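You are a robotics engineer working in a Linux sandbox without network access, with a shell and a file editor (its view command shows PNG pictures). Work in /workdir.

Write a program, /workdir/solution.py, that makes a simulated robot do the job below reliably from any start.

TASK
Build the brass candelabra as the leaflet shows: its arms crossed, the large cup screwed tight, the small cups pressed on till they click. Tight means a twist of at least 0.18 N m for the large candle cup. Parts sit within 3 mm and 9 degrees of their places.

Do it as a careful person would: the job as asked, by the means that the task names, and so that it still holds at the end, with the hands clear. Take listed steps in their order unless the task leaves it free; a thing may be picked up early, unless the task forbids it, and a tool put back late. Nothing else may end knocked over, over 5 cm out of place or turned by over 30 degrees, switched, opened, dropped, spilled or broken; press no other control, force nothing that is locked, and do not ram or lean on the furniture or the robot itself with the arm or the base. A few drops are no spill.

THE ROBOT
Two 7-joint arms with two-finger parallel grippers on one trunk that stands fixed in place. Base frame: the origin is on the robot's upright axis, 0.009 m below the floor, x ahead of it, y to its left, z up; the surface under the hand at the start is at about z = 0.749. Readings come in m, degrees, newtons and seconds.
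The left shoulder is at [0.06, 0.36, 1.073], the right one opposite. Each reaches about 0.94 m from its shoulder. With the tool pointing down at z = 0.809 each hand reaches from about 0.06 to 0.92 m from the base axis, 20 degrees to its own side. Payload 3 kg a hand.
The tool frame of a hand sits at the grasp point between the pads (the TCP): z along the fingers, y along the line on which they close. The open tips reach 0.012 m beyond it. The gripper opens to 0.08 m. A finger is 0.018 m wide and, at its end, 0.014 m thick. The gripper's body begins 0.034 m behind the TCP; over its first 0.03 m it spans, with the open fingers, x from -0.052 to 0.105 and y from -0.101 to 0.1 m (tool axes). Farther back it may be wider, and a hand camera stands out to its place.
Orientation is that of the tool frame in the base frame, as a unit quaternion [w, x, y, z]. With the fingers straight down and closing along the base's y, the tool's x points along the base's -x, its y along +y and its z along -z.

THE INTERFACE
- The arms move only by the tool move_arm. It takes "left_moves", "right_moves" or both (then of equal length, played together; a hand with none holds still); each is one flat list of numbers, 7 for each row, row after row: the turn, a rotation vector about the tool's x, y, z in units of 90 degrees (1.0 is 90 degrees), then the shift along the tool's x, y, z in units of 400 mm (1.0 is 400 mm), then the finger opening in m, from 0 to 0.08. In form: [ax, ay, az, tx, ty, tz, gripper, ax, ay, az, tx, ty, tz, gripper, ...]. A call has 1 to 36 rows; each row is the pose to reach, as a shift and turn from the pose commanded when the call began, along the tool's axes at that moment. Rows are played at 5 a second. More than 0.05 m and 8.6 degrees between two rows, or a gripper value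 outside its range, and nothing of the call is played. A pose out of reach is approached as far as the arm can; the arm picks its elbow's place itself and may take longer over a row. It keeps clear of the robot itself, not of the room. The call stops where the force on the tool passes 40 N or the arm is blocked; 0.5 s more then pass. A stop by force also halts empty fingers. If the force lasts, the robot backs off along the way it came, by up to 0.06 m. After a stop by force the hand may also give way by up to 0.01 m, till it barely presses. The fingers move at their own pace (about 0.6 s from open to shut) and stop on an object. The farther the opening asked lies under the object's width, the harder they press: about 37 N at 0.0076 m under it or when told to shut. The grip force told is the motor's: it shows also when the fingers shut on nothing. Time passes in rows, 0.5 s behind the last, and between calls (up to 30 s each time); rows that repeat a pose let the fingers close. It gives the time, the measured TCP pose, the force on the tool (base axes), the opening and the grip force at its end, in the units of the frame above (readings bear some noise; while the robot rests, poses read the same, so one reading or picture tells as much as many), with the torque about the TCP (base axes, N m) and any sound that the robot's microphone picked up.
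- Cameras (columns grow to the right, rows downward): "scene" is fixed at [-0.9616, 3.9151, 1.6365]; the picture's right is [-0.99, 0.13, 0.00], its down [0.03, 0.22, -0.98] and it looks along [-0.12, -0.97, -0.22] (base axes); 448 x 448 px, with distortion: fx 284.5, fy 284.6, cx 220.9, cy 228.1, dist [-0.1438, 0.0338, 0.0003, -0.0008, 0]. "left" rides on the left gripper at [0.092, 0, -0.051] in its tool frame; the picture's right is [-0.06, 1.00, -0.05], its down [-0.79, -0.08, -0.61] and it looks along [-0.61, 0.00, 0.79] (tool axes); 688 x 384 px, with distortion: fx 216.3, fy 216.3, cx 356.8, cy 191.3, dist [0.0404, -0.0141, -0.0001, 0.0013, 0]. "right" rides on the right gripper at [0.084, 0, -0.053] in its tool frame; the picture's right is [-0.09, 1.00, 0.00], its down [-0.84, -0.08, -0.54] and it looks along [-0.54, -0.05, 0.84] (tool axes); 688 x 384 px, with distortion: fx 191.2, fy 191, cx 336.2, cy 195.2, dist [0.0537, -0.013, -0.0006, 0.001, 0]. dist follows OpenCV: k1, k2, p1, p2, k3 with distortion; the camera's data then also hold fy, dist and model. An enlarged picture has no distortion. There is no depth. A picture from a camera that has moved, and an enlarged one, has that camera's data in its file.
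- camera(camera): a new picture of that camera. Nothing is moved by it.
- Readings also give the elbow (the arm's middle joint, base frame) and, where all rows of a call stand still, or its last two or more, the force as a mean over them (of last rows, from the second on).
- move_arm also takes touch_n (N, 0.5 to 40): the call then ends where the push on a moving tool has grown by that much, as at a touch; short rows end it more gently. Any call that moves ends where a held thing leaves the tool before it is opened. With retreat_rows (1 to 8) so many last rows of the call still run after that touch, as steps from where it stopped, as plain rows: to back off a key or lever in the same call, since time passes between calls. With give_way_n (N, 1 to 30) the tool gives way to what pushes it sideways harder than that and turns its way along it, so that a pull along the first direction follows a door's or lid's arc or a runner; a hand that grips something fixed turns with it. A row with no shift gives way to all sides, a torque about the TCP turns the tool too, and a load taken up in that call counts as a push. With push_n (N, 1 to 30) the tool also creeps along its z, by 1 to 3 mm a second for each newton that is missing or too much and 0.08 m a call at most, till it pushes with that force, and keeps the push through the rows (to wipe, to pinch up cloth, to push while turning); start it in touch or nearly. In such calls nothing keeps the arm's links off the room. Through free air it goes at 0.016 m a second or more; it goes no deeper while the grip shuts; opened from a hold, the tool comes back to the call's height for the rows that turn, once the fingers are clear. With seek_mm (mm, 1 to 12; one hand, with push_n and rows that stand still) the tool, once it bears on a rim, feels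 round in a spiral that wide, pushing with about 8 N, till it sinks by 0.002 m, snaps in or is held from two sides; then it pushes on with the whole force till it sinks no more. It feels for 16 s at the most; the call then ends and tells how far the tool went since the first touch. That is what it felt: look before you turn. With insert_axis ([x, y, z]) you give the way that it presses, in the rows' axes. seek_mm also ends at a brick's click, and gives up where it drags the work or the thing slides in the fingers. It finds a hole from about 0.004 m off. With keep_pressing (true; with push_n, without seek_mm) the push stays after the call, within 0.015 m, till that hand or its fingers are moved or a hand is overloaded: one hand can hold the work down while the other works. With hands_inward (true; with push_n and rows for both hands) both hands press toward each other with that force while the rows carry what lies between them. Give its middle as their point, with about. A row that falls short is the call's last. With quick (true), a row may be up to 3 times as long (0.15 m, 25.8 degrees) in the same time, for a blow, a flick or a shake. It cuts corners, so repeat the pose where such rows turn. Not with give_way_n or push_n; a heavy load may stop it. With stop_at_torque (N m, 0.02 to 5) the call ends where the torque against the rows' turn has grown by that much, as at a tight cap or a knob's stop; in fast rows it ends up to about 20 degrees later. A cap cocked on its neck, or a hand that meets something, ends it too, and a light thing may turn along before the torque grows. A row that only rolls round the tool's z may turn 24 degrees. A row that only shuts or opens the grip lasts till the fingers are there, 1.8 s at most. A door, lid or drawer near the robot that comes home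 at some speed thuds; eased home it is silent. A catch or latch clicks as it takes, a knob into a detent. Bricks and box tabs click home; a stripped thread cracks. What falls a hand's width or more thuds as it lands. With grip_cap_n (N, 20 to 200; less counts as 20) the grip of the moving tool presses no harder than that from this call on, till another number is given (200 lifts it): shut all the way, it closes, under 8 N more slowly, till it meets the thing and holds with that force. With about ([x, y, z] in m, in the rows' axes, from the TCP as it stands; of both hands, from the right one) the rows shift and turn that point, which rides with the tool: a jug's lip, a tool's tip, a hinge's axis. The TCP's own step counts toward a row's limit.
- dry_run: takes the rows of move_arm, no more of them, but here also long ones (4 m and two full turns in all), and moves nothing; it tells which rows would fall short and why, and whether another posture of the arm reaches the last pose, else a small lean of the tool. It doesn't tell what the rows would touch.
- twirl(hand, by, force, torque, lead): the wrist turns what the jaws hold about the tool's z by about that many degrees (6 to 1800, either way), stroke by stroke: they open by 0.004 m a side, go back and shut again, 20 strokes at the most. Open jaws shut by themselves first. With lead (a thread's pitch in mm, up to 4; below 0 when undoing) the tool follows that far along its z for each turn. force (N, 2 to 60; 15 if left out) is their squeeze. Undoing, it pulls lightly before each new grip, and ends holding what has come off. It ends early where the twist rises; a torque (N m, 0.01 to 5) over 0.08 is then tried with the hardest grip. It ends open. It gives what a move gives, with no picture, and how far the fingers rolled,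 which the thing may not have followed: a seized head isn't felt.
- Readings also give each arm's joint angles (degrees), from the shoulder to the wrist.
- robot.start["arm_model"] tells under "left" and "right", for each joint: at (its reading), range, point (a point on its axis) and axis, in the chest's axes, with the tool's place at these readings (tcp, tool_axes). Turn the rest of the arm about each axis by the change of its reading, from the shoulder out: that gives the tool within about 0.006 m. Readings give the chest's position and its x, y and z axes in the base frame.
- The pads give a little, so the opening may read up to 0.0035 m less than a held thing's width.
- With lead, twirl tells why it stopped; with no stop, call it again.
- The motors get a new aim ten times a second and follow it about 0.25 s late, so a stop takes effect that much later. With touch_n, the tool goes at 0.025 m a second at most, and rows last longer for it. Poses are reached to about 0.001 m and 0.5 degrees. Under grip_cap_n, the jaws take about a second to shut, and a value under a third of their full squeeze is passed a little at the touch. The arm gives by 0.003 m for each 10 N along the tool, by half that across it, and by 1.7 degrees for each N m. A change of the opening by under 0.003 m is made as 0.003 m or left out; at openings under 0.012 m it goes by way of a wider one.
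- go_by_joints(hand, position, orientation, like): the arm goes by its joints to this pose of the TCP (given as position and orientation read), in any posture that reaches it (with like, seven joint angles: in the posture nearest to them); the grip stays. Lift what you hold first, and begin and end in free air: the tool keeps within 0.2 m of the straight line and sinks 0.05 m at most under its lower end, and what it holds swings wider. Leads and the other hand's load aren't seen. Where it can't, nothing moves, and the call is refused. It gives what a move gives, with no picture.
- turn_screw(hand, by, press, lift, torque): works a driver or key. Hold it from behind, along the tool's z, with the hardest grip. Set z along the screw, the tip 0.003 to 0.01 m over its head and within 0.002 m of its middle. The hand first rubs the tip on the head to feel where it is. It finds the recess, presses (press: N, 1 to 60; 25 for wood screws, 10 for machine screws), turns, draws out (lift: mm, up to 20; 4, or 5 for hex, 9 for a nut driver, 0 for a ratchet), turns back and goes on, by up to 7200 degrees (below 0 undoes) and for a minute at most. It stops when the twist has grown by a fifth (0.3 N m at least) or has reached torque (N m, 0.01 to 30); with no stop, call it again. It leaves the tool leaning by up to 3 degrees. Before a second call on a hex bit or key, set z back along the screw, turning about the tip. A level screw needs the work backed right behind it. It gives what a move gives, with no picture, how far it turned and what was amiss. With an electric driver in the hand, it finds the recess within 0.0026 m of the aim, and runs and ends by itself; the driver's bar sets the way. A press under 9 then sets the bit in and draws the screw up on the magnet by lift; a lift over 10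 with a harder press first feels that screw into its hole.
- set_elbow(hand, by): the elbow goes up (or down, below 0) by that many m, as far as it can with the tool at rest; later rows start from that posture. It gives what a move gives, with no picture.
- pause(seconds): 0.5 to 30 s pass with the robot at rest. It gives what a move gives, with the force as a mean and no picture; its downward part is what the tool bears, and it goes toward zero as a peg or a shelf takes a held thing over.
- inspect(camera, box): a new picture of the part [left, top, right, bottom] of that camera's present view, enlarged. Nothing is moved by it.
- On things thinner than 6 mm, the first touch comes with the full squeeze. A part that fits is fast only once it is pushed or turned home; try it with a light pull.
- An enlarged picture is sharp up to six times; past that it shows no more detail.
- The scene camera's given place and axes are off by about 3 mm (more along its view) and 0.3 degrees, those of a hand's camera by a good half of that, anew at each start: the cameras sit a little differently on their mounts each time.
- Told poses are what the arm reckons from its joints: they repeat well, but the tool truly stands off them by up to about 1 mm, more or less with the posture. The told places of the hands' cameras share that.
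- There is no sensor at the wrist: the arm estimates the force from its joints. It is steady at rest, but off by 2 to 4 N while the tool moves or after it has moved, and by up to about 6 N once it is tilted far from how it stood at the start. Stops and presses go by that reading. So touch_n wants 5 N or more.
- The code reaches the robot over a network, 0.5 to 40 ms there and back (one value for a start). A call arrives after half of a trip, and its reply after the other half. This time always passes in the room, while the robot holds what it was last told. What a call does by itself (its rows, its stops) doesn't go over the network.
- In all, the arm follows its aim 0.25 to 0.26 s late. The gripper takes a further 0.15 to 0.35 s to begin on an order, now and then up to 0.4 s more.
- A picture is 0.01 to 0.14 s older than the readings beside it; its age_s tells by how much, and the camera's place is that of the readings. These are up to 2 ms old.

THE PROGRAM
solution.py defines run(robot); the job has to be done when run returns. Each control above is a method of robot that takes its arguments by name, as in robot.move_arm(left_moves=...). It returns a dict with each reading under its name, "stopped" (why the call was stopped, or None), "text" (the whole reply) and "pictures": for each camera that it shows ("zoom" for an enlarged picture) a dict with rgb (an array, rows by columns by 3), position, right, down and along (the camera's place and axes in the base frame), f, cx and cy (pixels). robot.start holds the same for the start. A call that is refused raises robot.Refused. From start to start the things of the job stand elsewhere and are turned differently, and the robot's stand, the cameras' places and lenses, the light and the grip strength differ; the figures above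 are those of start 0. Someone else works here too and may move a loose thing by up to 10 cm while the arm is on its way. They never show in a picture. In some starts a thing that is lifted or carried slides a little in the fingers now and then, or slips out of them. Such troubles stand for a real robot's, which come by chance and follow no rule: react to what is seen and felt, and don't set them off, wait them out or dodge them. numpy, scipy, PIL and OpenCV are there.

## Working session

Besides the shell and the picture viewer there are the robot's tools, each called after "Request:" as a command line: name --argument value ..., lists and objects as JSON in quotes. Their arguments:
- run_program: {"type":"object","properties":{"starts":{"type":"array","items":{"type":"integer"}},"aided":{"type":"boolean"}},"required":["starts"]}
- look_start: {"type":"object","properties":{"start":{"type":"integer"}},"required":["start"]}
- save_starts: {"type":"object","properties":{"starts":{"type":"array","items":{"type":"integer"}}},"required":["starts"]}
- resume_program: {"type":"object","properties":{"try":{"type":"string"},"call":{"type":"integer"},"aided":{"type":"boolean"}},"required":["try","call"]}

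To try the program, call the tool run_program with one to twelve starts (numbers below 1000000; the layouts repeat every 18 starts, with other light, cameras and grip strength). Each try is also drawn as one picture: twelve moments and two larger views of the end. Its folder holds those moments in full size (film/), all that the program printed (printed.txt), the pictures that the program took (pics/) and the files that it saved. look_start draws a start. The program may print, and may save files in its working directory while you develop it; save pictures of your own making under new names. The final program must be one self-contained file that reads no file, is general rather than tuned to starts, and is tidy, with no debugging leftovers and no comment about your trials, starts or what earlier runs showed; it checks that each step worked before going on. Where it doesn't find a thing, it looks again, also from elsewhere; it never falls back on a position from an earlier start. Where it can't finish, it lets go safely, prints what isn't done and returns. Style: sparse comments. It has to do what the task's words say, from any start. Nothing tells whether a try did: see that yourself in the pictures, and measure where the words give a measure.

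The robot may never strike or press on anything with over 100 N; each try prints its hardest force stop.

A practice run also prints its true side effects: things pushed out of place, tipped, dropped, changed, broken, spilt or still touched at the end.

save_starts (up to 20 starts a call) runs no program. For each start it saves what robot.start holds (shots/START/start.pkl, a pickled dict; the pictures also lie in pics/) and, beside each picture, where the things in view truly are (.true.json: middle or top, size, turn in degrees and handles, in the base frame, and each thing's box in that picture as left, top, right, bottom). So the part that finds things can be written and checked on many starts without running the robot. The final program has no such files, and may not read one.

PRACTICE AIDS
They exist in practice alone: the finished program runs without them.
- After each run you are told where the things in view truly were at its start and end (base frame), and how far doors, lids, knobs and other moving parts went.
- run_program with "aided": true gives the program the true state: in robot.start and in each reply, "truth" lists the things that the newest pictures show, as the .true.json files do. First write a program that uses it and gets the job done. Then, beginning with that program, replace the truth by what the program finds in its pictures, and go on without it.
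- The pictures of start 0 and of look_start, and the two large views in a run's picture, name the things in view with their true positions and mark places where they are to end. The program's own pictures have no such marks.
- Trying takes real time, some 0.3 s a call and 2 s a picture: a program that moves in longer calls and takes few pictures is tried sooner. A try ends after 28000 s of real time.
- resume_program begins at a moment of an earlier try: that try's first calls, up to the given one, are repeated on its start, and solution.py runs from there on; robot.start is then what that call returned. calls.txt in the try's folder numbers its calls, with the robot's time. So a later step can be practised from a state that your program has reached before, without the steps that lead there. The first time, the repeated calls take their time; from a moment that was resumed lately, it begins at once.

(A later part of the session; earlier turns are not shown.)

```bash
cd /workdir; cat > summ.py <<'E'
import json,pickle,sys
for s in range(18):
    T={}
    for c in ['scene','right','left']:
        for t in json.load(open(f'shots/{s}/pics/000_{c}.true.json'))['things']:
            T[(t['name'],tuple(t['centre']))]=t
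    d=pickle.load(open(f'shots/{s}/start.pkl','rb'))
    print('== start',s,d['left_position'],d['right_position'],d['left_orientation'],d['right_orientation'],d['chest position'],[ (round(d['pictures'][c]['f']),) for c in ['left','right']], d['pictures']['scene']['position'])
    for k in sorted(T):
        t=T[k]; print('  %-28s'%t['name'],t['centre'],t['size'],t['yaw'],t['tilt'],t['foot_top_z'], {a:b for a,b in t.items() if a not in ('name','centre','size','yaw','tilt','foot_top_z','box')} or '')
E
python3 summ.py
```

```text
== start 0 [0.6151, 0.2775, 1.0683] [0.5567, -0.3221, 1.0106] [0.0, 0.001, 1.0, 0.0] [0.0, 0.0, 1.0, 0.0] [-0.0001, -0.0, 1.0729] [(216,), (191,)] [-0.9616  3.9151  1.6365]
  candelabra foot              [0.66, -0.011, 0.857] [0.126, 0.126, 0.216] -87.0 0 [0.749, 0.965] 
  candelabra leaflet           [0.953, -0.398, 0.878] [0.407, 0.187, 0.257] -108.0 0 [0.749, 1.007] 
  copper-banded stem ball      [0.494, -0.164, 0.762] [0.038, 0.036, 0.025] 162.0 0 [0.749, 0.775] 
  drip pan                     [0.55, 0.057, 0.757] [0.054, 0.052, 0.015] -128.0 0 [0.749, 0.764] 
  large candle cup             [0.63, -0.119, 0.765] [0.031, 0.03, 0.042] -10.0 90 [0.749, 0.78] 
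  long candelabra arm          [0.736, -0.415, 0.768] [0.241, 0.042, 0.039] 101.0 0 [0.749, 0.787] 
  short candelabra arm         [0.746, 0.342, 0.768] [0.18, 0.042, 0.039] -109.0 0 [0.748, 0.787] 
  short stem spool             [0.548, -0.29, 0.764] [0.026, 0.025, 0.029] -101.0 0 [0.749, 0.779] 
  small candle cup             [0.484, 0.09, 0.762] [0.027, 0.026, 0.031] -128.0 90 [0.749, 0.776] 
  small candle cup             [0.505, -0.025, 0.762] [0.027, 0.026, 0.031] -104.0 90 [0.749, 0.776] 
  small candle cup             [0.715, -0.226, 0.762] [0.027, 0.026, 0.031] 44.0 90 [0.749, 0.776] 
  small candle cup             [0.807, 0.093, 0.762] [0.027, 0.026, 0.031] 118.0 90 [0.749, 0.776] 
  tall stem piece              [0.795, 0.15, 0.781] [0.038, 0.036, 0.063] -1.0 0 [0.749, 0.812] 
== start 1 [0.6044, 0.1481, 1.0194] [0.5216, -0.3116, 1.0276] [0.0, 0.0, 1.0, 0.0] [0.0, 0.0, 1.0, 0.0] [-0.0, 0.0, 1.0729] [(209,), (205,)] [-0.7834  3.8876  1.4443]
  candelabra foot              [0.565, 0.014, 0.854] [0.123, 0.123, 0.211] -125.0 0 [0.748, 0.959] 
  candelabra leaflet           [0.769, -0.273, 0.876] [0.406, 0.186, 0.256] -95.0 0 [0.748, 1.004] 
  copper-banded stem ball      [0.485, 0.152, 0.76] [0.037, 0.035, 0.025] 23.0 0 [0.748, 0.773] 
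  large candle cup             [0.618, 0.12, 0.763] [0.031, 0.03, 0.041] 151.0 90 [0.748, 0.778] 
  long candelabra arm          [0.465, 0.269, 0.766] [0.236, 0.041, 0.038] 14.0 0 [0.747, 0.785] 
  short candelabra arm         [0.486, -0.402, 0.766] [0.176, 0.041, 0.038] 176.0 0 [0.747, 0.785] 
  small candle cup             [0.421, -0.194, 0.761] [0.027, 0.026, 0.031] -176.0 90 [0.748, 0.774] 
  small candle cup             [0.427, -0.09, 0.761] [0.027, 0.026, 0.031] 57.0 90 [0.748, 0.774] 
  small candle cup             [0.429, -0.276, 0.761] [0.027, 0.026, 0.031] -89.0 90 [0.748, 0.774] 
  small candle cup             [0.502, -0.213, 0.761] [0.027, 0.026, 0.031] 138.0 90 [0.748, 0.774] 
  tall stem piece              [0.372, 0.004, 0.779] [0.037, 0.035, 0.062] -30.0 0 [0.748, 0.809] 
== start 2 [0.6281, 0.2419, 1.0396] [0.5722, -0.1903, 1.0795] [0.0, 0.0, 1.0, 0.0] [0.0, 0.0, 1.0, 0.0] [0.0, -0.0002, 1.0729] [(271,), (226,)] [-1.4538  3.587   2.349 ]
  candelabra foot              [0.694, 0.068, 0.84] [0.117, 0.117, 0.202] -106.0 0 [0.739, 0.941] 
  candelabra leaflet           [0.871, -0.235, 0.863] [0.393, 0.18, 0.248] -108.0 0 [0.739, 0.988] 
  copper-banded stem ball      [0.498, 0.038, 0.751] [0.035, 0.034, 0.023] 111.0 0 [0.739, 0.763] 
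  drip pan                     [0.819, 0.178, 0.746] [0.051, 0.048, 0.014] -90.0 0 [0.739, 0.753] 
  large candle cup             [0.553, -0.239, 0.753] [0.029, 0.028, 0.039] 121.0 90 [0.739, 0.768] 
  long candelabra arm          [0.577, 0.322, 0.757] [0.225, 0.039, 0.036] -81.0 0 [0.738, 0.775] 
  short candelabra arm         [0.662, -0.099, 0.756] [0.168, 0.039, 0.036] -89.0 0 [0.738, 0.775] 
  short stem spool             [0.73, 0.273, 0.753] [0.024, 0.023, 0.027] -110.0 0 [0.739, 0.767] 
  small candle cup             [0.466, -0.075, 0.751] [0.025, 0.024, 0.029] 26.0 90 [0.739, 0.764] 
  small candle cup             [0.466, 0.145, 0.751] [0.025, 0.024, 0.029] 40.0 90 [0.739, 0.764] 
  small candle cup             [0.643, -0.225, 0.751] [0.025, 0.024, 0.029] -117.0 90 [0.739, 0.764] 
  small candle cup             [0.719, 0.17, 0.751] [0.025, 0.024, 0.029] -49.0 90 [0.739, 0.764] 
  tall stem piece              [0.597, 0.115, 0.769] [0.035, 0.034, 0.059] -110.0 0 [0.739, 0.798] 
== start 3 [0.3969, 0.3384, 1.1055] [0.5414, -0.1399, 1.0866] [0.001, 0.0, 1.0, 0.0] [0.0, 0.001, 1.0, -0.001] [-0.0001, 0.0001, 1.073] [(203,), (281,)] [-1.9654  3.2241  1.7763]
  copper-banded stem ball      [0.601, -0.056, 0.761] [0.036, 0.035, 0.024] 121.0 0 [0.749, 0.773] 
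  drip pan                     [0.807, 0.275, 0.756] [0.053, 0.05, 0.014] -96.0 0 [0.749, 0.763] 
  large candle cup             [0.525, 0.109, 0.764] [0.03, 0.029, 0.04] -82.0 90 [0.749, 0.778] 
  long candelabra arm          [0.656, 0.362, 0.767] [0.232, 0.04, 0.037] -165.0 0 [0.748, 0.786] 
  short candelabra arm         [0.648, -0.193, 0.767] [0.174, 0.04, 0.038] 92.0 0 [0.748, 0.786] 
  short stem spool             [0.594, 0.071, 0.763] [0.025, 0.024, 0.028] 130.0 0 [0.749, 0.777] 
  small candle cup             [0.57, -0.108, 0.764] [0.026, 0.025, 0.03] 76.0 0 [0.749, 0.779] 
  small candle cup             [0.647, 0.525, 0.764] [0.026, 0.025, 0.03] -107.0 0 [0.749, 0.779] 
  small candle cup             [0.71, 0.304, 0.764] [0.026, 0.025, 0.03] -64.0 0 [0.749, 0.779] 
  small candle cup             [0.724, -0.142, 0.764] [0.026, 0.025, 0.03] 143.0 0 [0.749, 0.779] 
  tall stem piece              [0.577, 0.439, 0.779] [0.036, 0.035, 0.061] -152.0 0 [0.749, 0.81] 
== start 4 [0.4055, 0.063, 1.0772] [0.4679, -0.2864, 1.0722] [0.0, 0.0, 1.0, 0.0] [0.0, 0.0, 1.0, 0.001] [-0.0002, -0.0001, 1.0731] [(190,), (264,)] [-0.0488  4.2613  1.7138]
  candelabra foot              [0.648, 0.054, 0.838] [0.121, 0.121, 0.208] -63.0 0 [0.733, 0.942] 
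  copper-banded stem ball      [0.509, -0.038, 0.746] [0.036, 0.035, 0.024] -162.0 0 [0.733, 0.758] 
  drip pan                     [0.474, 0.326, 0.74] [0.053, 0.05, 0.014] -18.0 0 [0.733, 0.748] 
  large candle cup             [0.577, -0.164, 0.748] [0.03, 0.029, 0.04] -23.0 90 [0.733, 0.763] 
  long candelabra arm          [0.593, -0.315, 0.751] [0.233, 0.04, 0.037] 106.0 0 [0.733, 0.77] 
  short candelabra arm         [0.593, 0.264, 0.751] [0.174, 0.04, 0.038] 125.0 0 [0.732, 0.77] 
  short stem spool             [0.551, 0.072, 0.748] [0.025, 0.024, 0.028] 116.0 0 [0.733, 0.762] 
  small candle cup             [0.43, -0.035, 0.746] [0.026, 0.025, 0.03] -56.0 90 [0.733, 0.759] 
  small candle cup             [0.501, -0.304, 0.746] [0.026, 0.025, 0.03] 121.0 90 [0.733, 0.759] 
  small candle cup             [0.644, -0.149, 0.746] [0.026, 0.025, 0.03] -8.0 90 [0.733, 0.759] 
  small candle cup             [0.65, -0.075, 0.746] [0.026, 0.025, 0.03] 109.0 90 [0.733, 0.759] 
  tall stem piece              [0.573, -0.065, 0.764] [0.036, 0.035, 0.061] -75.0 0 [0.733, 0.794] 
== start 5 [0.6306, 0.2813, 1.0063] [0.4978, -0.1815, 1.0423] [0.0, 0.001, 1.0, 0.0] [-0.001, 0.0, 1.0, 0.0] [0.0001, 0.0002, 1.073] [(184,), (277,)] [-1.4239  3.7545  2.0914]
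  candelabra foot              [0.668, 0.081, 0.84] [0.111, 0.111, 0.19] -139.0 0 [0.745, 0.936] 
  copper-banded stem ball      [0.616, -0.402, 0.756] [0.033, 0.032, 0.022] 91.0 0 [0.745, 0.767] 
  drip pan                     [0.829, 0.101, 0.752] [0.048, 0.046, 0.013] -170.0 0 [0.745, 0.758] 
  large candle cup             [0.678, -0.174, 0.759] [0.028, 0.027, 0.037] -107.0 90 [0.745, 0.772] 
  long candelabra arm          [0.508, 0.33, 0.762] [0.213, 0.037, 0.034] 119.0 0 [0.745, 0.779] 
  short candelabra arm         [0.483, -0.176, 0.762] [0.159, 0.037, 0.034] 1.0 0 [0.744, 0.779] 
  short stem spool             [0.555, -0.073, 0.758] [0.023, 0.022, 0.026] 51.0 0 [0.745, 0.771] 
  small candle cup             [0.507, 0.173, 0.757] [0.024, 0.023, 0.028] 45.0 90 [0.745, 0.768] 
  small candle cup             [0.655, -0.039, 0.757] [0.024, 0.023, 0.028] 19.0 90 [0.745, 0.768] 
  small candle cup             [0.666, 0.184, 0.757] [0.024, 0.023, 0.028] -14.0 90 [0.745, 0.768] 
  small candle cup             [0.76, 0.133, 0.757] [0.024, 0.023, 0.028] -157.0 90 [0.745, 0.768] 
  tall stem piece              [0.482, -0.005, 0.773] [0.033, 0.032, 0.055] -48.0 0 [0.745, 0.801] 
== start 6 [0.5082, 0.3083, 0.9993] [0.623, -0.1858, 1.046] [0.0, -0.002, 1.0, 0.0] [0.0, 0.0, 1.0, 0.0] [0.0001, 0.0, 1.0731] [(184,), (207,)] [-0.8886 -1.9609  2.2625]
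  candelabra foot              [0.635, 0.067, 0.83] [0.115, 0.115, 0.198] -99.0 0 [0.731, 0.928] 
  candelabra leaflet           [0.866, -0.267, 0.86] [0.408, 0.187, 0.258] -83.0 0 [0.731, 0.989] 
  copper-banded stem ball      [0.659, -0.165, 0.742] [0.035, 0.033, 0.023] 45.0 0 [0.731, 0.754] 
  drip pan                     [0.852, 0.14, 0.738] [0.05, 0.047, 0.013] 173.0 0 [0.731, 0.744] 
  large candle cup             [0.718, 0.209, 0.745] [0.029, 0.028, 0.038] -84.0 90 [0.731, 0.759] 
  long candelabra arm          [0.678, -0.28, 0.748] [0.221, 0.038, 0.035] -113.0 0 [0.73, 0.766] 
  short candelabra arm         [0.774, 0.367, 0.748] [0.165, 0.038, 0.036] 27.0 0 [0.73, 0.766] 
  short stem spool             [0.478, -0.273, 0.744] [0.024, 0.023, 0.027] 128.0 0 [0.731, 0.758] 
  small candle cup             [0.489, -0.119, 0.745] [0.025, 0.024, 0.029] -95.0 0 [0.731, 0.76] 
  small candle cup             [0.536, -0.135, 0.745] [0.025, 0.024, 0.029] -147.0 0 [0.731, 0.76] 
  small candle cup             [0.556, 0.168, 0.745] [0.025, 0.024, 0.029] 105.0 0 [0.731, 0.76] 
  small candle cup             [0.592, 0.216, 0.745] [0.025, 0.024, 0.029] -84.0 0 [0.731, 0.76] 
  tall stem piece              [0.878, 0.005, 0.76] [0.035, 0.033, 0.058] 42.0 0 [0.731, 0.788] 
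== start 7 [0.3804, 0.4164, 1.0993] [0.4789, 0.0802, 0.9947] [0.0, 0.0, 1.0, 0.0] [-0.001, 0.0, 1.0, 0.0] [0.0, -0.0001, 1.073] [(286,), (253,)] [ 0.1739 -1.0894  1.5471]
  candelabra foot              [0.554, 0.228, 0.841] [0.113, 0.113, 0.195] -95.0 0 [0.743, 0.938] 
  candelabra leaflet           [0.803, 0.013, 0.873] [0.409, 0.187, 0.258] -88.0 0 [0.743, 1.002] 
  copper-banded stem ball      [0.37, 0.105, 0.755] [0.034, 0.032, 0.023] -147.0 0 [0.744, 0.766] 
  drip pan                     [0.401, 0.276, 0.75] [0.049, 0.047, 0.013] 165.0 0 [0.743, 0.757] 
  large candle cup             [0.338, 0.268, 0.757] [0.028, 0.027, 0.038] -161.0 90 [0.743, 0.771] 
  long candelabra arm          [0.524, 0.508, 0.76] [0.217, 0.038, 0.035] 86.0 0 [0.743, 0.778] 
  short candelabra arm         [0.477, -0.123, 0.76] [0.162, 0.038, 0.035] 34.0 0 [0.743, 0.778] 
  short stem spool             [0.396, -0.022, 0.757] [0.024, 0.022, 0.026] -111.0 0 [0.744, 0.77] 
  small candle cup             [0.348, 0.358, 0.758] [0.025, 0.024, 0.028] 105.0 0 [0.743, 0.772] 
  small candle cup             [0.55, 0.346, 0.758] [0.025, 0.024, 0.028] 64.0 0 [0.743, 0.772] 
  small candle cup             [0.628, 0.023, 0.758] [0.025, 0.024, 0.028] 34.0 0 [0.743, 0.772] 
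  small candle cup             [0.644, 0.294, 0.758] [0.025, 0.024, 0.028] -146.0 0 [0.743, 0.772] 
  tall stem piece              [0.39, 0.434, 0.772] [0.034, 0.032, 0.057] 51.0 0 [0.743, 0.8] 
== start 8 [0.5262, 0.4137, 1.0839] [0.4795, -0.0736, 1.0193] [0.0, 0.0, 1.0, 0.0] [0.0, 0.0, 1.0, 0.0] [0.0, -0.0, 1.0729] [(188,), (174,)] [-0.0919  3.9153  2.1157]
  candelabra foot              [0.522, 0.002, 0.832] [0.116, 0.116, 0.198] -143.0 0 [0.733, 0.931] 
  candelabra leaflet           [0.821, -0.239, 0.857] [0.395, 0.181, 0.249] -105.0 0 [0.733, 0.982] 
  copper-banded stem ball      [0.457, -0.234, 0.744] [0.035, 0.033, 0.023] 80.0 0 [0.733, 0.756] 
  drip pan                     [0.671, 0.057, 0.739] [0.05, 0.048, 0.013] -103.0 0 [0.733, 0.746] 
  large candle cup             [0.715, 0.209, 0.747] [0.029, 0.028, 0.039] -68.0 90 [0.733, 0.761] 
  long candelabra arm          [0.596, -0.296, 0.75] [0.222, 0.039, 0.036] 41.0 0 [0.732, 0.768] 
  short candelabra arm         [0.606, 0.397, 0.75] [0.166, 0.039, 0.036] -121.0 0 [0.732, 0.768] 
  short stem spool             [0.467, -0.132, 0.746] [0.024, 0.023, 0.027] 109.0 0 [0.733, 0.76] 
  small candle cup             [0.316, -0.198, 0.747] [0.025, 0.024, 0.029] 112.0 0 [0.733, 0.762] 
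  small candle cup             [0.396, -0.089, 0.747] [0.025, 0.024, 0.029] 99.0 0 [0.733, 0.762] 
  small candle cup             [0.452, 0.103, 0.747] [0.025, 0.024, 0.029] -82.0 0 [0.733, 0.762] 
  small candle cup             [0.522, 0.208, 0.747] [0.025, 0.024, 0.029] 9.0 0 [0.733, 0.762] 
  tall stem piece              [0.42, 0.224, 0.762] [0.035, 0.033, 0.058] 60.0 0 [0.733, 0.79] 
== start 9 [0.4939, 0.3534, 1.051] [0.6279, -0.1697, 0.9895] [0.0, 0.0, 1.0, 0.0] [0.0, 0.0, 1.0, 0.0] [-0.0001, -0.0001, 1.073] [(250,), (229,)] [-0.7092  4.0636  1.8113]
  candelabra foot              [0.656, 0.087, 0.846] [0.123, 0.123, 0.211] -92.0 0 [0.74, 0.951] 
  candelabra leaflet           [0.852, -0.141, 0.877] [0.431, 0.198, 0.273] -95.0 0 [0.74, 1.013] 
  copper-banded stem ball      [0.432, -0.093, 0.753] [0.037, 0.035, 0.025] -176.0 0 [0.74, 0.765] 
  drip pan                     [0.629, 0.296, 0.747] [0.053, 0.051, 0.014] -100.0 0 [0.74, 0.755] 
  large candle cup             [0.525, 0.235, 0.755] [0.031, 0.03, 0.041] 78.0 90 [0.74, 0.77] 
  long candelabra arm          [0.552, -0.069, 0.758] [0.235, 0.041, 0.038] 93.0 0 [0.74, 0.777] 
  short candelabra arm         [0.666, 0.435, 0.758] [0.176, 0.041, 0.038] -159.0 0 [0.739, 0.777] 
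  short stem spool             [0.633, -0.244, 0.755] [0.026, 0.024, 0.029] 13.0 0 [0.74, 0.769] 
  small candle cup             [0.654, 0.231, 0.756] [0.027, 0.026, 0.031] -153.0 0 [0.74, 0.771] 
  small candle cup             [0.672, -0.184, 0.756] [0.027, 0.026, 0.031] 119.0 0 [0.74, 0.771] 
  small candle cup             [0.888, 0.15, 0.756] [0.027, 0.026, 0.031] 175.0 0 [0.74, 0.771] 
  tall stem piece              [0.48, 0.023, 0.771] [0.037, 0.035, 0.061] 114.0 0 [0.74, 0.802] 
== start 10 [0.493, 0.3084, 1.054] [0.5705, -0.1507, 1.0191] [0.0, 0.001, 1.0, 0.0] [0.001, -0.001, 1.0, 0.0] [0.0, 0.0, 1.0732] [(214,), (241,)] [-0.6888 -2.6103  2.0394]
  candelabra foot              [0.577, 0.146, 0.855] [0.127, 0.127, 0.217] -123.0 0 [0.746, 0.964] 
  candelabra leaflet           [0.834, -0.157, 0.88] [0.424, 0.195, 0.268] -90.0 0 [0.746, 1.014] 
  copper-banded stem ball      [0.41, 0.319, 0.759] [0.038, 0.036, 0.025] -131.0 0 [0.746, 0.772] 
  drip pan                     [0.682, 0.312, 0.754] [0.055, 0.052, 0.015] 24.0 0 [0.746, 0.761] 
  large candle cup             [0.383, 0.0, 0.762] [0.032, 0.031, 0.042] 33.0 90 [0.746, 0.777] 
  long candelabra arm          [0.503, -0.127, 0.765] [0.243, 0.042, 0.039] -99.0 0 [0.746, 0.785] 
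  short candelabra arm         [0.564, 0.485, 0.765] [0.181, 0.042, 0.039] -46.0 0 [0.745, 0.785] 
  short stem spool             [0.411, -0.177, 0.761] [0.026, 0.025, 0.03] 179.0 0 [0.746, 0.776] 
  small candle cup             [0.311, 0.449, 0.759] [0.027, 0.026, 0.032] 20.0 90 [0.746, 0.773] 
  small candle cup             [0.369, -0.087, 0.759] [0.027, 0.026, 0.032] -99.0 90 [0.746, 0.773] 
  small candle cup             [0.422, 0.17, 0.759] [0.027, 0.026, 0.032] 99.0 90 [0.746, 0.773] 
  small candle cup             [0.67, -0.247, 0.759] [0.027, 0.026, 0.032] 10.0 90 [0.746, 0.773] 
  tall stem piece              [0.706, 0.478, 0.778] [0.038, 0.036, 0.063] 57.0 0 [0.746, 0.81] 
== start 11 [0.6035, 0.1607, 1.0458] [0.596, -0.3328, 1.0846] [0.0, -0.001, 1.0, 0.0] [0.001, 0.001, 1.0, 0.0] [-0.0001, 0.0002, 1.073] [(254,), (225,)] [-0.6999  3.9894  1.4862]
  candelabra foot              [0.644, -0.029, 0.839] [0.122, 0.122, 0.21] -39.0 0 [0.734, 0.944] 
  candelabra leaflet           [0.882, -0.385, 0.866] [0.416, 0.191, 0.263] -104.0 0 [0.734, 0.998] 
  copper-banded stem ball      [0.431, -0.208, 0.747] [0.037, 0.035, 0.024] 170.0 0 [0.734, 0.759] 
  drip pan                     [0.451, 0.086, 0.742] [0.053, 0.05, 0.014] 48.0 0 [0.734, 0.749] 
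  large candle cup             [0.4, -0.155, 0.749] [0.031, 0.03, 0.041] 177.0 90 [0.734, 0.764] 
  long candelabra arm          [0.611, 0.257, 0.753] [0.234, 0.041, 0.038] -69.0 0 [0.734, 0.771] 
  short candelabra arm         [0.557, -0.26, 0.752] [0.175, 0.041, 0.038] 93.0 0 [0.734, 0.771] 
  short stem spool             [0.489, 0.241, 0.749] [0.025, 0.024, 0.029] 134.0 0 [0.734, 0.763] 
  small candle cup             [0.582, 0.078, 0.75] [0.026, 0.025, 0.031] -41.0 0 [0.734, 0.765] 
  small candle cup             [0.611, -0.374, 0.75] [0.026, 0.025, 0.031] 4.0 0 [0.734, 0.765] 
  small candle cup             [0.625, -0.302, 0.75] [0.026, 0.025, 0.031] -44.0 0 [0.734, 0.765] 
  small candle cup             [0.749, -0.011, 0.75] [0.026, 0.025, 0.031] 40.0 0 [0.734, 0.765] 
  tall stem piece              [0.645, 0.101, 0.765] [0.037, 0.035, 0.061] 57.0 0 [0.735, 0.796] 
== start 12 [0.449, 0.2964, 1.0353] [0.5994, -0.1362, 1.0024] [0.0, 0.001, 1.0, 0.0] [0.001, 0.0, 1.0, 0.0] [0.0, -0.0001, 1.0729] [(191,), (202,)] [ 0.1529 -1.5871  1.4356]
  candelabra foot              [0.472, 0.098, 0.843] [0.122, 0.122, 0.21] -130.0 0 [0.738, 0.948] 
  candelabra leaflet           [0.745, -0.129, 0.871] [0.418, 0.192, 0.264] -83.0 0 [0.738, 1.003] 
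  copper-banded stem ball      [0.342, 0.316, 0.751] [0.037, 0.035, 0.024] -146.0 0 [0.738, 0.763] 
  drip pan                     [0.493, 0.308, 0.746] [0.053, 0.05, 0.014] 61.0 0 [0.738, 0.753] 
  large candle cup             [0.338, 0.016, 0.753] [0.031, 0.03, 0.041] -40.0 90 [0.738, 0.768] 
  long candelabra arm          [0.41, 0.484, 0.757] [0.234, 0.041, 0.038] -177.0 0 [0.738, 0.775] 
  short candelabra arm         [0.39, -0.058, 0.757] [0.175, 0.041, 0.038] -145.0 0 [0.738, 0.775] 
  short stem spool             [0.44, -0.233, 0.753] [0.025, 0.024, 0.029] 101.0 0 [0.739, 0.767] 
  small candle cup             [0.354, 0.371, 0.754] [0.026, 0.025, 0.031] -107.0 0 [0.738, 0.769] 
  small candle cup             [0.371, -0.137, 0.754] [0.026, 0.025, 0.031] 42.0 0 [0.738, 0.769] 
  small candle cup             [0.55, -0.217, 0.754] [0.026, 0.025, 0.031] -67.0 0 [0.738, 0.769] 
  small candle cup             [0.634, 0.381, 0.754] [0.026, 0.025, 0.031] 131.0 0 [0.738, 0.769] 
  tall stem piece              [0.547, 0.229, 0.769] [0.037, 0.035, 0.061] 69.0 0 [0.738, 0.8] 
== start 13 [0.6756, 0.1416, 1.0516] [0.5296, -0.2982, 1.0801] [0.0, 0.0, 1.0, 0.0] [0.0, 0.0, 1.0, 0.0] [-0.0001, 0.0002, 1.0728] [(189,), (188,)] [-1.0751  4.3093  2.0168]
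  candelabra foot              [0.617, 0.021, 0.856] [0.123, 0.123, 0.212] -61.0 0 [0.75, 0.962] 
  candelabra leaflet           [0.838, -0.333, 0.891] [0.448, 0.206, 0.283] -100.0 0 [0.75, 1.033] 
  copper-banded stem ball      [0.562, -0.282, 0.762] [0.037, 0.035, 0.025] 89.0 0 [0.75, 0.774] 
  drip pan                     [0.76, 0.092, 0.757] [0.053, 0.051, 0.014] -152.0 0 [0.75, 0.764] 
  large candle cup             [0.483, -0.036, 0.765] [0.031, 0.03, 0.041] 77.0 90 [0.75, 0.78] 
  long candelabra arm          [0.507, -0.264, 0.768] [0.237, 0.041, 0.038] -113.0 0 [0.749, 0.787] 
  short candelabra arm         [0.714, 0.307, 0.768] [0.177, 0.041, 0.038] -17.0 0 [0.749, 0.787] 
  short stem spool             [0.485, 0.273, 0.764] [0.026, 0.024, 0.029] -65.0 0 [0.75, 0.779] 
  small candle cup             [0.386, -0.295, 0.765] [0.027, 0.026, 0.031] -93.0 0 [0.75, 0.781] 
  small candle cup             [0.423, -0.156, 0.765] [0.027, 0.026, 0.031] 129.0 0 [0.75, 0.781] 
  small candle cup             [0.489, 0.026, 0.765] [0.027, 0.026, 0.031] 24.0 0 [0.75, 0.781] 
  small candle cup             [0.685, 0.13, 0.765] [0.027, 0.026, 0.031] 98.0 0 [0.75, 0.781] 
  tall stem piece              [0.769, -0.03, 0.781] [0.037, 0.035, 0.062] 37.0 0 [0.75, 0.812] 
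== start 14 [0.5757, 0.3885, 1.0612] [0.4916, -0.1678, 1.0] [0.0, 0.0, 1.0, 0.0] [0.0, 0.0, 1.0, 0.0] [-0.0, 0.0, 1.0729] [(197,), (257,)] [-1.2111  3.4166  2.2656]
  candelabra foot              [0.65, 0.075, 0.839] [0.124, 0.124, 0.213] -88.0 0 [0.732, 0.945] 
  candelabra leaflet           [0.88, -0.127, 0.871] [0.44, 0.202, 0.278] -108.0 0 [0.732, 1.01] 
  copper-banded stem ball      [0.425, 0.214, 0.744] [0.037, 0.035, 0.025] -27.0 0 [0.732, 0.757] 
  drip pan                     [0.846, 0.283, 0.739] [0.054, 0.051, 0.014] 18.0 0 [0.732, 0.746] 
  large candle cup             [0.738, 0.229, 0.747] [0.031, 0.03, 0.041] -90.0 90 [0.732, 0.762] 
  long candelabra arm          [0.568, 0.348, 0.75] [0.238, 0.041, 0.038] -131.0 0 [0.731, 0.769] 
  short candelabra arm         [0.456, -0.254, 0.75] [0.178, 0.041, 0.038] -33.0 0 [0.731, 0.769] 
  short stem spool             [0.762, 0.349, 0.746] [0.026, 0.025, 0.029] 151.0 0 [0.732, 0.761] 
  small candle cup             [0.414, -0.051, 0.748] [0.027, 0.026, 0.031] -153.0 0 [0.732, 0.763] 
  small candle cup             [0.453, 0.005, 0.748] [0.027, 0.026, 0.031] -122.0 0 [0.732, 0.763] 
  small candle cup             [0.518, -0.214, 0.748] [0.027, 0.026, 0.031] 142.0 0 [0.732, 0.763] 
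  small candle cup             [0.591, -0.28, 0.748] [0.027, 0.026, 0.031] -143.0 0 [0.732, 0.763] 
  tall stem piece              [0.483, 0.348, 0.763] [0.037, 0.035, 0.062] 117.0 0 [0.732, 0.794] 
== start 15 [0.4801, 0.3175, 1.0297] [0.4988, -0.1848, 1.0859] [0.0, 0.0, 1.0, 0.001] [0.0, -0.001, 1.0, -0.002] [0.0001, -0.0, 1.0731] [(171,), (183,)] [-0.3606 -1.4054  1.9955]
  candelabra foot              [0.604, 0.086, 0.833] [0.117, 0.117, 0.201] -58.0 0 [0.733, 0.934] 
  candelabra leaflet           [0.779, -0.157, 0.856] [0.389, 0.178, 0.246] -95.0 0 [0.733, 0.979] 
  copper-banded stem ball      [0.623, 0.23, 0.745] [0.035, 0.033, 0.023] -23.0 0 [0.733, 0.756] 
  drip pan                     [0.738, 0.273, 0.74] [0.051, 0.048, 0.014] 116.0 0 [0.733, 0.747] 
  large candle cup             [0.56, 0.187, 0.747] [0.029, 0.028, 0.039] 162.0 90 [0.733, 0.761] 
  long candelabra arm          [0.451, -0.122, 0.75] [0.224, 0.039, 0.036] -7.0 0 [0.732, 0.768] 
  short candelabra arm         [0.361, 0.082, 0.75] [0.168, 0.039, 0.036] -87.0 0 [0.732, 0.768] 
  short stem spool             [0.568, -0.067, 0.747] [0.024, 0.023, 0.027] -9.0 0 [0.733, 0.76] 
  small candle cup             [0.385, -0.235, 0.748] [0.025, 0.024, 0.029] 59.0 0 [0.733, 0.762] 
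  small candle cup             [0.44, 0.288, 0.748] [0.025, 0.024, 0.029] -42.0 0 [0.733, 0.762] 
  small candle cup             [0.517, -0.011, 0.748] [0.025, 0.024, 0.029] -21.0 0 [0.733, 0.762] 
  small candle cup             [0.603, -0.272, 0.748] [0.025, 0.024, 0.029] 137.0 0 [0.733, 0.762] 
  tall stem piece              [0.755, 0.198, 0.762] [0.035, 0.033, 0.058] 79.0 0 [0.733, 0.792] 
== start 16 [0.5583, 0.333, 1.0769] [0.5291, -0.2136, 1.0014] [0.0, -0.001, 1.0, 0.0] [0.0, -0.001, 1.0, 0.0] [-0.0001, -0.0001, 1.073] [(190,), (171,)] [-1.0276  3.3168  2.2527]
  candelabra foot              [0.561, 0.096, 0.841] [0.113, 0.113, 0.193] -127.0 0 [0.745, 0.938] 
  candelabra leaflet           [0.757, -0.183, 0.883] [0.438, 0.201, 0.277] -92.0 0 [0.745, 1.022] 
  copper-banded stem ball      [0.5, -0.054, 0.756] [0.034, 0.032, 0.023] 12.0 0 [0.745, 0.767] 
  drip pan                     [0.7, 0.277, 0.751] [0.049, 0.046, 0.013] 56.0 0 [0.745, 0.758] 
  long candelabra arm          [0.471, 0.315, 0.761] [0.216, 0.038, 0.035] 134.0 0 [0.744, 0.779] 
  short candelabra arm         [0.527, -0.193, 0.761] [0.161, 0.038, 0.035] -75.0 0 [0.744, 0.779] 
  short stem spool             [0.448, 0.036, 0.758] [0.023, 0.022, 0.026] -38.0 0 [0.745, 0.771] 
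  small candle cup             [0.428, 0.163, 0.759] [0.024, 0.023, 0.028] -126.0 0 [0.745, 0.773] 
  small candle cup             [0.439, -0.072, 0.759] [0.024, 0.023, 0.028] -160.0 0 [0.745, 0.773] 
  small candle cup             [0.576, -0.035, 0.759] [0.024, 0.023, 0.028] -71.0 0 [0.745, 0.773] 
  small candle cup             [0.581, 0.277, 0.759] [0.024, 0.023, 0.028] -85.0 0 [0.745, 0.773] 
  tall stem piece              [0.668, 0.143, 0.773] [0.034, 0.032, 0.056] -124.0 0 [0.745, 0.801] 
== start 17 [0.4752, 0.3165, 1.0307] [0.5556, -0.1019, 1.0402] [0.0, -0.001, 1.0, 0.0] [0.0, 0.0, 1.0, 0.0] [-0.0, -0.0, 1.073] [(242,), (205,)] [-0.4213  4.0997  1.6957]
  candelabra foot              [0.552, 0.102, 0.841] [0.118, 0.118, 0.202] -146.0 0 [0.74, 0.942] 
  candelabra leaflet           [0.771, -0.235, 0.88] [0.443, 0.203, 0.28] -102.0 0 [0.74, 1.02] 
  copper-banded stem ball      [0.43, -0.187, 0.752] [0.035, 0.034, 0.024] -94.0 0 [0.74, 0.764] 
  drip pan                     [0.357, 0.146, 0.747] [0.051, 0.048, 0.014] -134.0 0 [0.74, 0.754] 
  large candle cup             [0.391, 0.204, 0.755] [0.029, 0.028, 0.039] -106.0 90 [0.74, 0.769] 
  long candelabra arm          [0.548, 0.399, 0.758] [0.225, 0.039, 0.036] -91.0 0 [0.74, 0.776] 
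  short candelabra arm         [0.446, -0.057, 0.758] [0.168, 0.039, 0.036] 104.0 0 [0.74, 0.776] 
  small candle cup             [0.376, 0.019, 0.755] [0.025, 0.024, 0.029] -147.0 0 [0.74, 0.77] 
  small candle cup             [0.48, -0.259, 0.755] [0.025, 0.024, 0.029] 54.0 0 [0.74, 0.77] 
  small candle cup             [0.648, 0.123, 0.755] [0.025, 0.024, 0.029] -79.0 0 [0.74, 0.77] 
  tall stem piece              [0.717, 0.213, 0.77] [0.035, 0.034, 0.059] 158.0 0 [0.74, 0.799] 
```

```bash
cd /workdir; mkdir -p v; cat > mont.py <<'E'
import sys,cv2,numpy as np
def mont(files,cols,out,scale=1.0,labels=None):
    ims=[cv2.imread(f) if isinstance(f,str) else f for f in files]
    ims=[cv2.resize(i,None,fx=scale,fy=scale,interpolation=cv2.INTER_AREA if scale<1 else cv2.INTER_CUBIC) for i in ims]
    h=max(i.shape[0] for i in ims);w=max(i.shape[1] for i in ims)
    rows=(len(ims)+cols-1)//cols
    M=np.zeros((rows*h,cols*w,3),np.uint8)
    for k,i in enumerate(ims):
        i=i.copy()
        lab=labels[k] if labels else (files[k].split('/')[-1][:-4] if isinstance(files[k],str) else str(k))
        cv2.putText(i,lab,(3,12),0,0.4,(0,255,255),1)
        M[k//cols*h:k//cols*h+i.shape[0],k%cols*w:k%cols*w+i.shape[1]]=i
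    cv2.imwrite(out,M)
if __name__=='__main__':
    mont(sys.argv[4:],int(sys.argv[2]),sys.argv[1],float(sys.argv[3]))
E
python3 mont.py v/a.png 2 1 shots/{1,3,7}/pics/000_{right,left}.png; python3 mont.py v/b.png 3 1 shots/{7,12,15}/pics/000_scene.png
```

```text
(no output)
```

View /workdir/v/a.png

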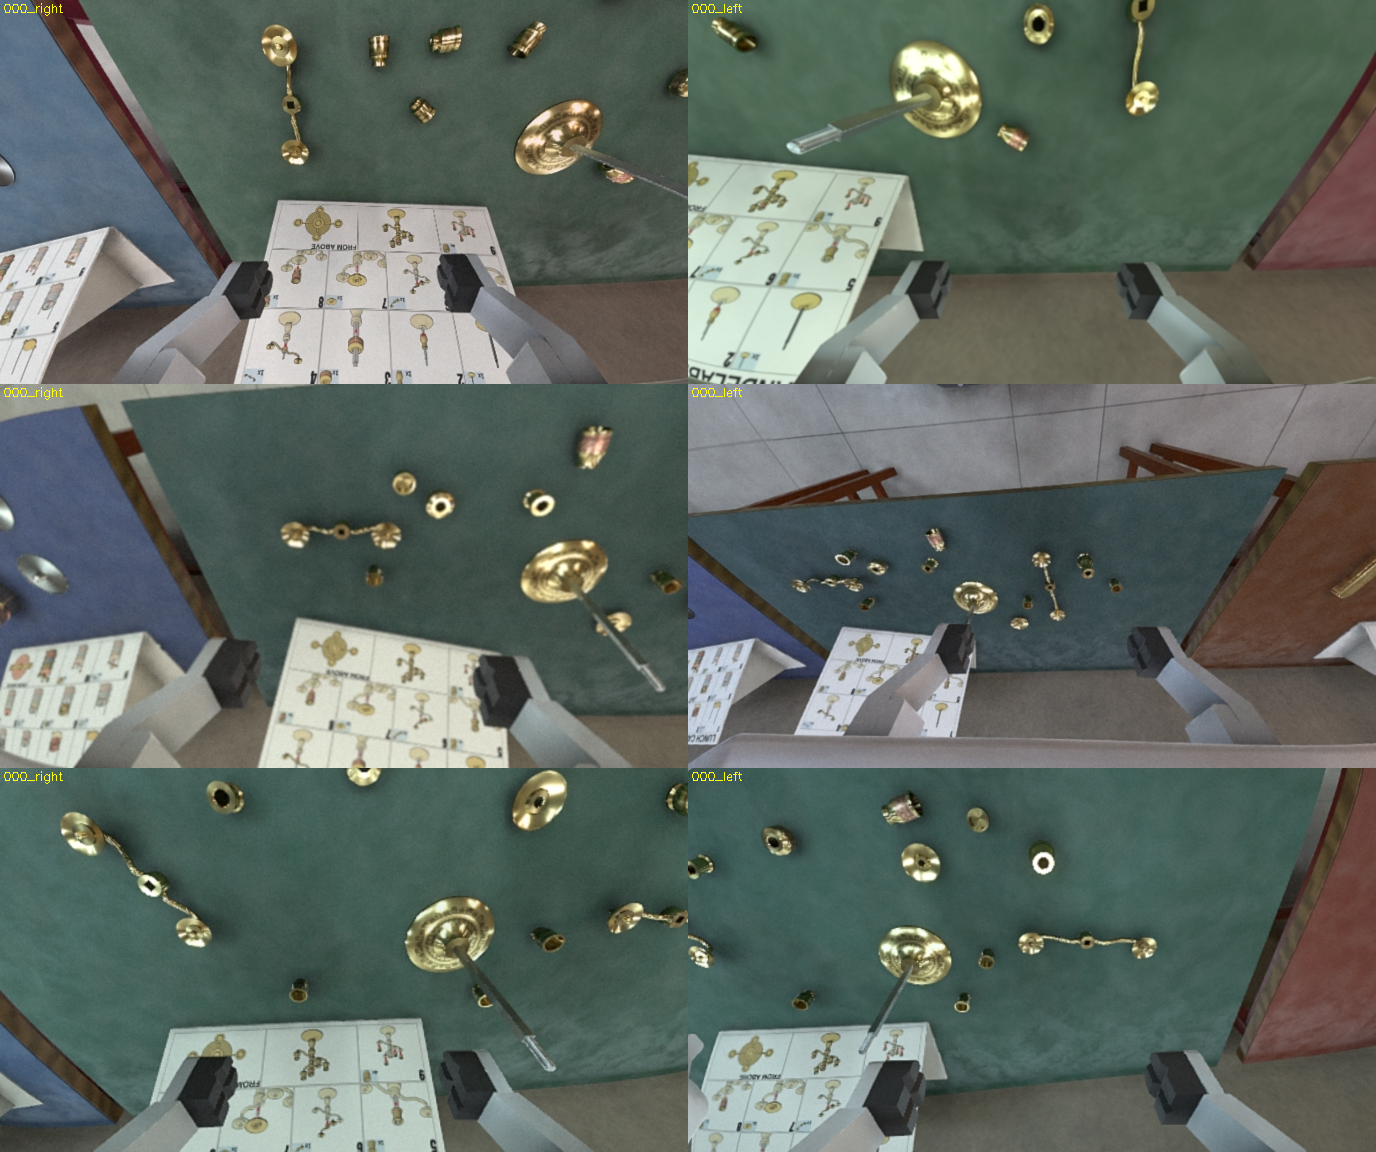

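View /workdir/v/b.png

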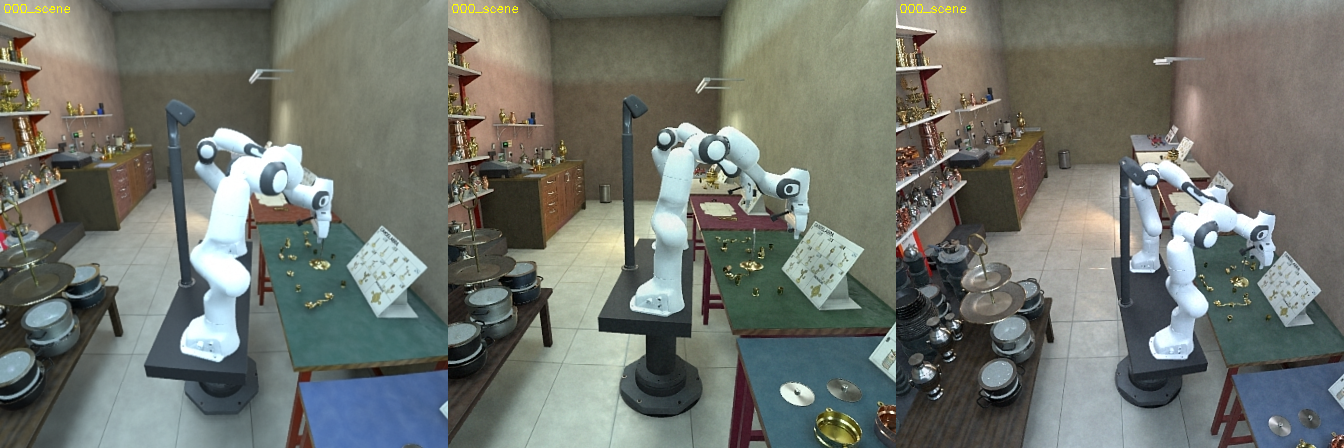

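```bash
cd /workdir; cat > lib0.py <<'E'
import numpy as np, cv2, pickle, json, time
from scipy.spatial.transform import Rotation as Rot
def q2R(q): return Rot.from_quat([q[1],q[2],q[3],q[0]]).as_matrix()
def Rz(a): return Rot.from_euler('z',a,degrees=True).as_matrix()
def Ry(a): return Rot.from_euler('y',a,degrees=True).as_matrix()
def Rx(a): return Rot.from_euler('x',a,degrees=True).as_matrix()
DOWN=np.diag([-1.,1,-1])
class Bot:
    def __init__(s,robot):
        s.r=robot; s.last=robot.start; s.open={'left':0.08,'right':0.08}
        s.cam={}
        for h in ('left','right'):
            p,R=s.pose(h); c=robot.start['pictures'].get(h) or robot.camera(camera=h)['pictures'][h]
            s.cam[h]=(R.T@(c['position']-p), R.T@np.array([c['right'],c['down'],c['along']]).T)
    def pose(s,h): return np.array(s.last[h+'_position']),q2R(s.last[h+'_orientation'])
    def rows(s,h,p,R,g,step=0.04,turn=8):
        p0,R0=s.pose(h)
        rv=Rot.from_matrix(R0.T@R).as_rotvec(degrees=True); d=R0.T@(np.array(p)-p0)
        n=int(max(1,np.ceil(np.linalg.norm(d)/step),np.ceil(np.linalg.norm(rv)/turn)))
        return [list(rv*k/n/90)+list(d*k/n/0.4)+[g] for k in range(1,n+1)]
    def go(s,h,p,R,g=None,step=0.04,turn=8,**kw):
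        if g is not None: s.open[h]=g
        rows=s.rows(h,p,R,s.open[h],step,turn)
        s.last=s.r.move_arm(**{h+'_moves':[float(x) for r in rows[:36] for x in r]},**kw)
        if s.last['stopped']: print('STOPPED',s.last['stopped'])
        elif len(rows)>36: return s.go(h,p,R,g,step,turn,**kw)
        return s.last
def project(c,P):
    P=np.atleast_2d(P)-c['position']
    z=P@c['along']; x=P@c['right']/z; y=P@c['down']/z
    k1,k2,p1,p2,k3=c.get('dist',np.zeros(5)); r2=x*x+y*y
    k=1+k1*r2+k2*r2*r2+k3*r2**3
    return np.c_[c['cx']+c['f']*(x*k+2*p1*x*y+p2*(r2+2*x*x)), c['cy']+c.get('fy',c['f'])*(y*k+p1*(r2+2*y*y)+2*p2*x*y)]
E
cat > exp1.py <<'E'
def run(robot):
    b=Bot(robot)
    print(robot.start['truth'])
    T=robot.start['truth']
    if isinstance(T,dict): T=T.get('things',T)
    L=[t for t in T if 'leaflet' in t['name']][0]
    c=np.array(L['centre'])
    yaw=L['yaw']+90
    R=Rz(yaw)@Ry(-0)@DOWN
    r=b.go('right',c+Rz(yaw)@np.array([-0.13,0,0.27]),R)
    print(r['text']); print(r.keys(), r['pictures'].keys())
    r=robot.camera(camera='right'); print(r['text'], r.keys())
    pic=r['pictures']['right']
    box=[t for t in r['truth'] if 'leaflet' in t['name']][0]['box']
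    r=robot.inspect(camera='right',box=[max(0,box[0]),max(0,box[1]),min(688,box[2]),min(384,box[3])]); print(r['text'],{k:(v if k!='rgb' else v.shape) for k,v in r['pictures']['zoom'].items()})
    R=Rz(yaw)@Ry(-35)@DOWN
    r=b.go('right',c+Rz(yaw)@np.array([-0.2,0,0.25]),R)
    r=robot.camera(camera='right')
    box=[t for t in r['truth'] if 'leaflet' in t['name']][0]['box']
    r=robot.inspect(camera='right',box=box); print(r['text'],{k:(v if k!='rgb' else v.shape) for k,v in r['pictures']['zoom'].items()})
    x0,y0,x1,y1=box
    for i in range(2):
        for j in range(2):
            r=robot.inspect(camera='right',box=[x0+(x1-x0)*i/2,y0+(y1-y0)*j/2,x0+(x1-x0)*(i+1)/2,y0+(y1-y0)*(j+1)/2]); print(r['text'],{k:(v if k!='rgb' else v.shape) for k,v in r['pictures']['zoom'].items()})
    b.go('right',[0.4,-0.45,1.1],DOWN)
    b.go('left',[0.4,0.45,1.1],DOWN)
    for h in ('left','right'):
      for t in T:
        if 'leaflet' in t['name']: continue
        c=np.array(t['centre'])
        if (c[1]>0)!=(h=='left'): continue
        r=b.go(h,[c[0]-0.1,c[1],1.0],DOWN)
        pic=r['pictures'].get(h) or robot.camera(camera=h)['pictures'][h]
        u,v=project(pic,c)[0]; w=max(t['size'])*0.7*pic['f']/np.linalg.norm(c-pic['position']); w=max(w,30)
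        r=robot.inspect(camera=h,box=[u-w,v-w,u+w,v+w]); print(t['name'],{k:(v if k!='rgb' else v.shape) for k,v in r['pictures']['zoom'].items()})
      b.go(h,[0.4,0.45 if h=='left' else -0.45,1.1],DOWN)
E
cat lib0.py exp1.py > solution.py
```

```text
(no output)
```

Request:
run_program --starts '[0]' --aided true

```text
start 0: the program crashed; ended at 3 s after 2 calls; force stops 0; side effects: none; picture: runs/002_start0/film.png
truly, at the start (base frame, m): tall stem piece middle [0.795, 0.15, 0.781], turned -1.0 degrees; copper-banded stem ball middle [0.494, -0.164, 0.762], turned 162.0 degrees; long candelabra arm middle [0.736, -0.415, 0.768], turned 101.0 degrees; short stem spool middle [0.548, -0.29, 0.764], turned -101.0 degrees; short candelabra arm middle [0.746, 0.342, 0.768], turned -109.0 degrees; drip pan middle [0.55, 0.057, 0.757], turned -128.0 degrees; large candle cup middle [0.63, -0.119, 0.765], turned -10.0 degrees; small candle cup middle [0.484, 0.09, 0.762], turned -128.0 degrees; small candle cup middle [0.715, -0.226, 0.762], turned 44.0 degrees; small candle cup middle [0.505, -0.025, 0.762], turned -104.0 degrees; small candle cup middle [0.807, 0.093, 0.762], turned 118.0 degrees; candelabra foot middle [0.66, -0.011, 0.857], turned -87.0 degrees; candelabra leaflet middle [0.953, -0.398, 0.878], turned -108.0 degrees
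truly, at the end (base frame, m): tall stem piece middle [0.795, 0.15, 0.781], turned -1.0 degrees; copper-banded stem ball middle [0.494, -0.164, 0.762], turned 162.0 degrees; long candelabra arm middle [0.736, -0.415, 0.768], turned 101.0 degrees; short stem spool middle [0.548, -0.29, 0.764], turned -101.0 degrees; short candelabra arm middle [0.746, 0.342, 0.768], turned -109.0 degrees; drip pan middle [0.55, 0.057, 0.757], turned -128.0 degrees; large candle cup middle [0.63, -0.119, 0.765], turned -10.0 degrees; small candle cup middle [0.484, 0.09, 0.762], turned -128.0 degrees; small candle cup middle [0.715, -0.226, 0.762], turned 44.0 degrees; small candle cup middle [0.505, -0.025, 0.762], turned -104.0 degrees; small candle cup middle [0.807, 0.093, 0.762], turned 118.0 degrees; candelabra leaflet middle [0.953, -0.398, 0.878], turned -108.0 degrees; candelabra foot middle [0.66, -0.011, 0.857], turned -87.0 degrees
': [0.027, 0.026, 0.031], 'yaw': -104.0, 'tilt': 90, 'foot_top_z': [0.749, 0.776]}, {'name': 'small candle cup', 'centre': [0.807, 0.093, 0.762], 'size': [0.027, 0.026, 0.031], 'yaw': 118.0, 'tilt': 90, 'foot_top_z': [0.749, 0.776]}, {'name': 'candelabra foot', 'centre': [0.66, -0.011, 0.857], 'size': [0.126, 0.126, 0.216], 'yaw': -87.0, 'tilt': 0, 'foot_top_z': [0.749, 0.965]}, {'name': 'candelabra leaflet', 'centre': [0.953, -0.398, 0.878], 'size': [0.407, 0.187, 0.257], 'yaw': -108.0, 'tilt': 0, 'foot_top_z': [0.749, 1.007]}]
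time: 2.5
left_position: [0.6152, 0.2775, 1.0683]
left_orientation: [0.0, 0.001, 1.0, 0.0]
left_contact_force: [-0.3, -0.1, -0.2]
left_wrist_torque: [-0.01, 0.0, -0.03]
left_opening: 0.08
left_gripper_force: 0.1
left_joint angles: [4.9, 2.5, 3.6, 115.9, -0.2, 61.6, 8.5]
left_elbow: [0.1551, 0.3471, 1.3851]
right_position: [0.8129, -0.3558, 1.1395]
right_orientation: [0.001, 0.145, 0.989, -0.002]
right_contact_force: [-0.2, 0.2, -0.4]
right_wrist_torque: [0.02, -0.01, -0.08]
right_opening: 0.08
right_gripper_force: 0.1
right_joint angles: [0.6, 50.8, -0.8, 30.8, 0.4, 98.4, 16.9]
right_elbow: [0.3571, -0.358, 1.2092]
right hand out of reach, approached as far as the arm can: row 8 (row 8: the arm is stretched; short by 0.018 m and 1.0 degrees)
right joints allow a turn about the tool's z of: [100.0, -230.0]
chest position: [0.0, -0.0, 1.0729]
chest axes: [[1.0, 0.0, -0.0001], [0.0, 1.0, 0.0], [0.0001, 0.0, 1.0]]
dict_keys(['stopped', 'text', 'time', 'left_position', 'left_orientation', 'left_contact_force', 'left_wrist_torque', 'left_opening', 'left_gripper_force', 'left_joint angles', 'left_elbow', 'right_position', 'right_orientation', 'right_contact_force', 'right_wrist_torque', 'right_opening', 'right_gripper_force', 'right_joint angles', 'right_elbow', 'right hand out of reach, approached as far as the arm can', "right joints allow a turn about the tool's z of", 'chest position', 'chest axes', 'truth', 'pictures']) dict_keys([])
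taken dict_keys(['stopped', 'text', 'taken', 'truth', 'pictures'])
Traceback (most recent call last):
  File "solution.py", line 47, in run
    box=[t for t in r['truth'] if 'leaflet' in t['name']][0]['box']
        ~~~~~~~~~~~~~~~~~~~~~~~~~~~~~~~~~~~~~~~~~~~~~~~~~~~~^^^^^^^
KeyError: 'box'
```

```bash
cd /workdir; cat > exp1.py <<'E'
def info(r): return {k:(v if k!='rgb' else v.shape) for k,v in r['pictures']['zoom'].items()}
def run(robot):
    b=Bot(robot)
    T=robot.start['truth']
    L=[t for t in T if 'leaflet' in t['name']][0]
    c=np.array(L['centre'])
    yaw=L['yaw']+90
    R=Rz(yaw)@Ry(-35)@DOWN
    r=b.go('right',c+Rz(yaw)@np.array([-0.2,0,0.27]),R)
    r=robot.camera(camera='right')
    pic=r['pictures']['right']
    uv=project(pic,[c+Rz(yaw)@np.array([a*0.093,s*0.2,a*0.128]) for a in (-1,1) for s in (-1,1)])
    box=[float(x) for x in (*uv.min(0),*uv.max(0))]
    r=robot.inspect(camera='right',box=box); print(r['text'],info(r))
    x0,y0,x1,y1=box
    for i in range(2):
        for j in range(2):
            r=robot.inspect(camera='right',box=[x0+(x1-x0)*i/2,y0+(y1-y0)*j/2,x0+(x1-x0)*(i+1)/2,y0+(y1-y0)*(j+1)/2]); print(r['text'],info(r))
    b.go('right',[0.4,-0.45,1.1],DOWN)
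    b.go('left',[0.4,0.45,1.1],DOWN)
    for h in ('left','right'):
      for t in T:
        if 'leaflet' in t['name']: continue
        c=np.array(t['centre'])
        if (c[1]>0)!=(h=='left'): continue
        r=b.go(h,[c[0]-0.1,c[1],1.0],DOWN)
        pic=r['pictures'].get(h) or robot.camera(camera=h)['pictures'][h]
        u,v=project(pic,c)[0]; w=max(t['size'])*0.7*pic['f']/np.linalg.norm(c-pic['position']); w=max(w,30)
        r=robot.inspect(camera=h,box=[u-w,v-w,u+w,v+w]); print(t['name'],w,info(r))
      b.go(h,[0.4,0.45 if h=='left' else -0.45,1.1],DOWN)
E
cat lib0.py exp1.py > solution.py
```

```text
(no output)
```

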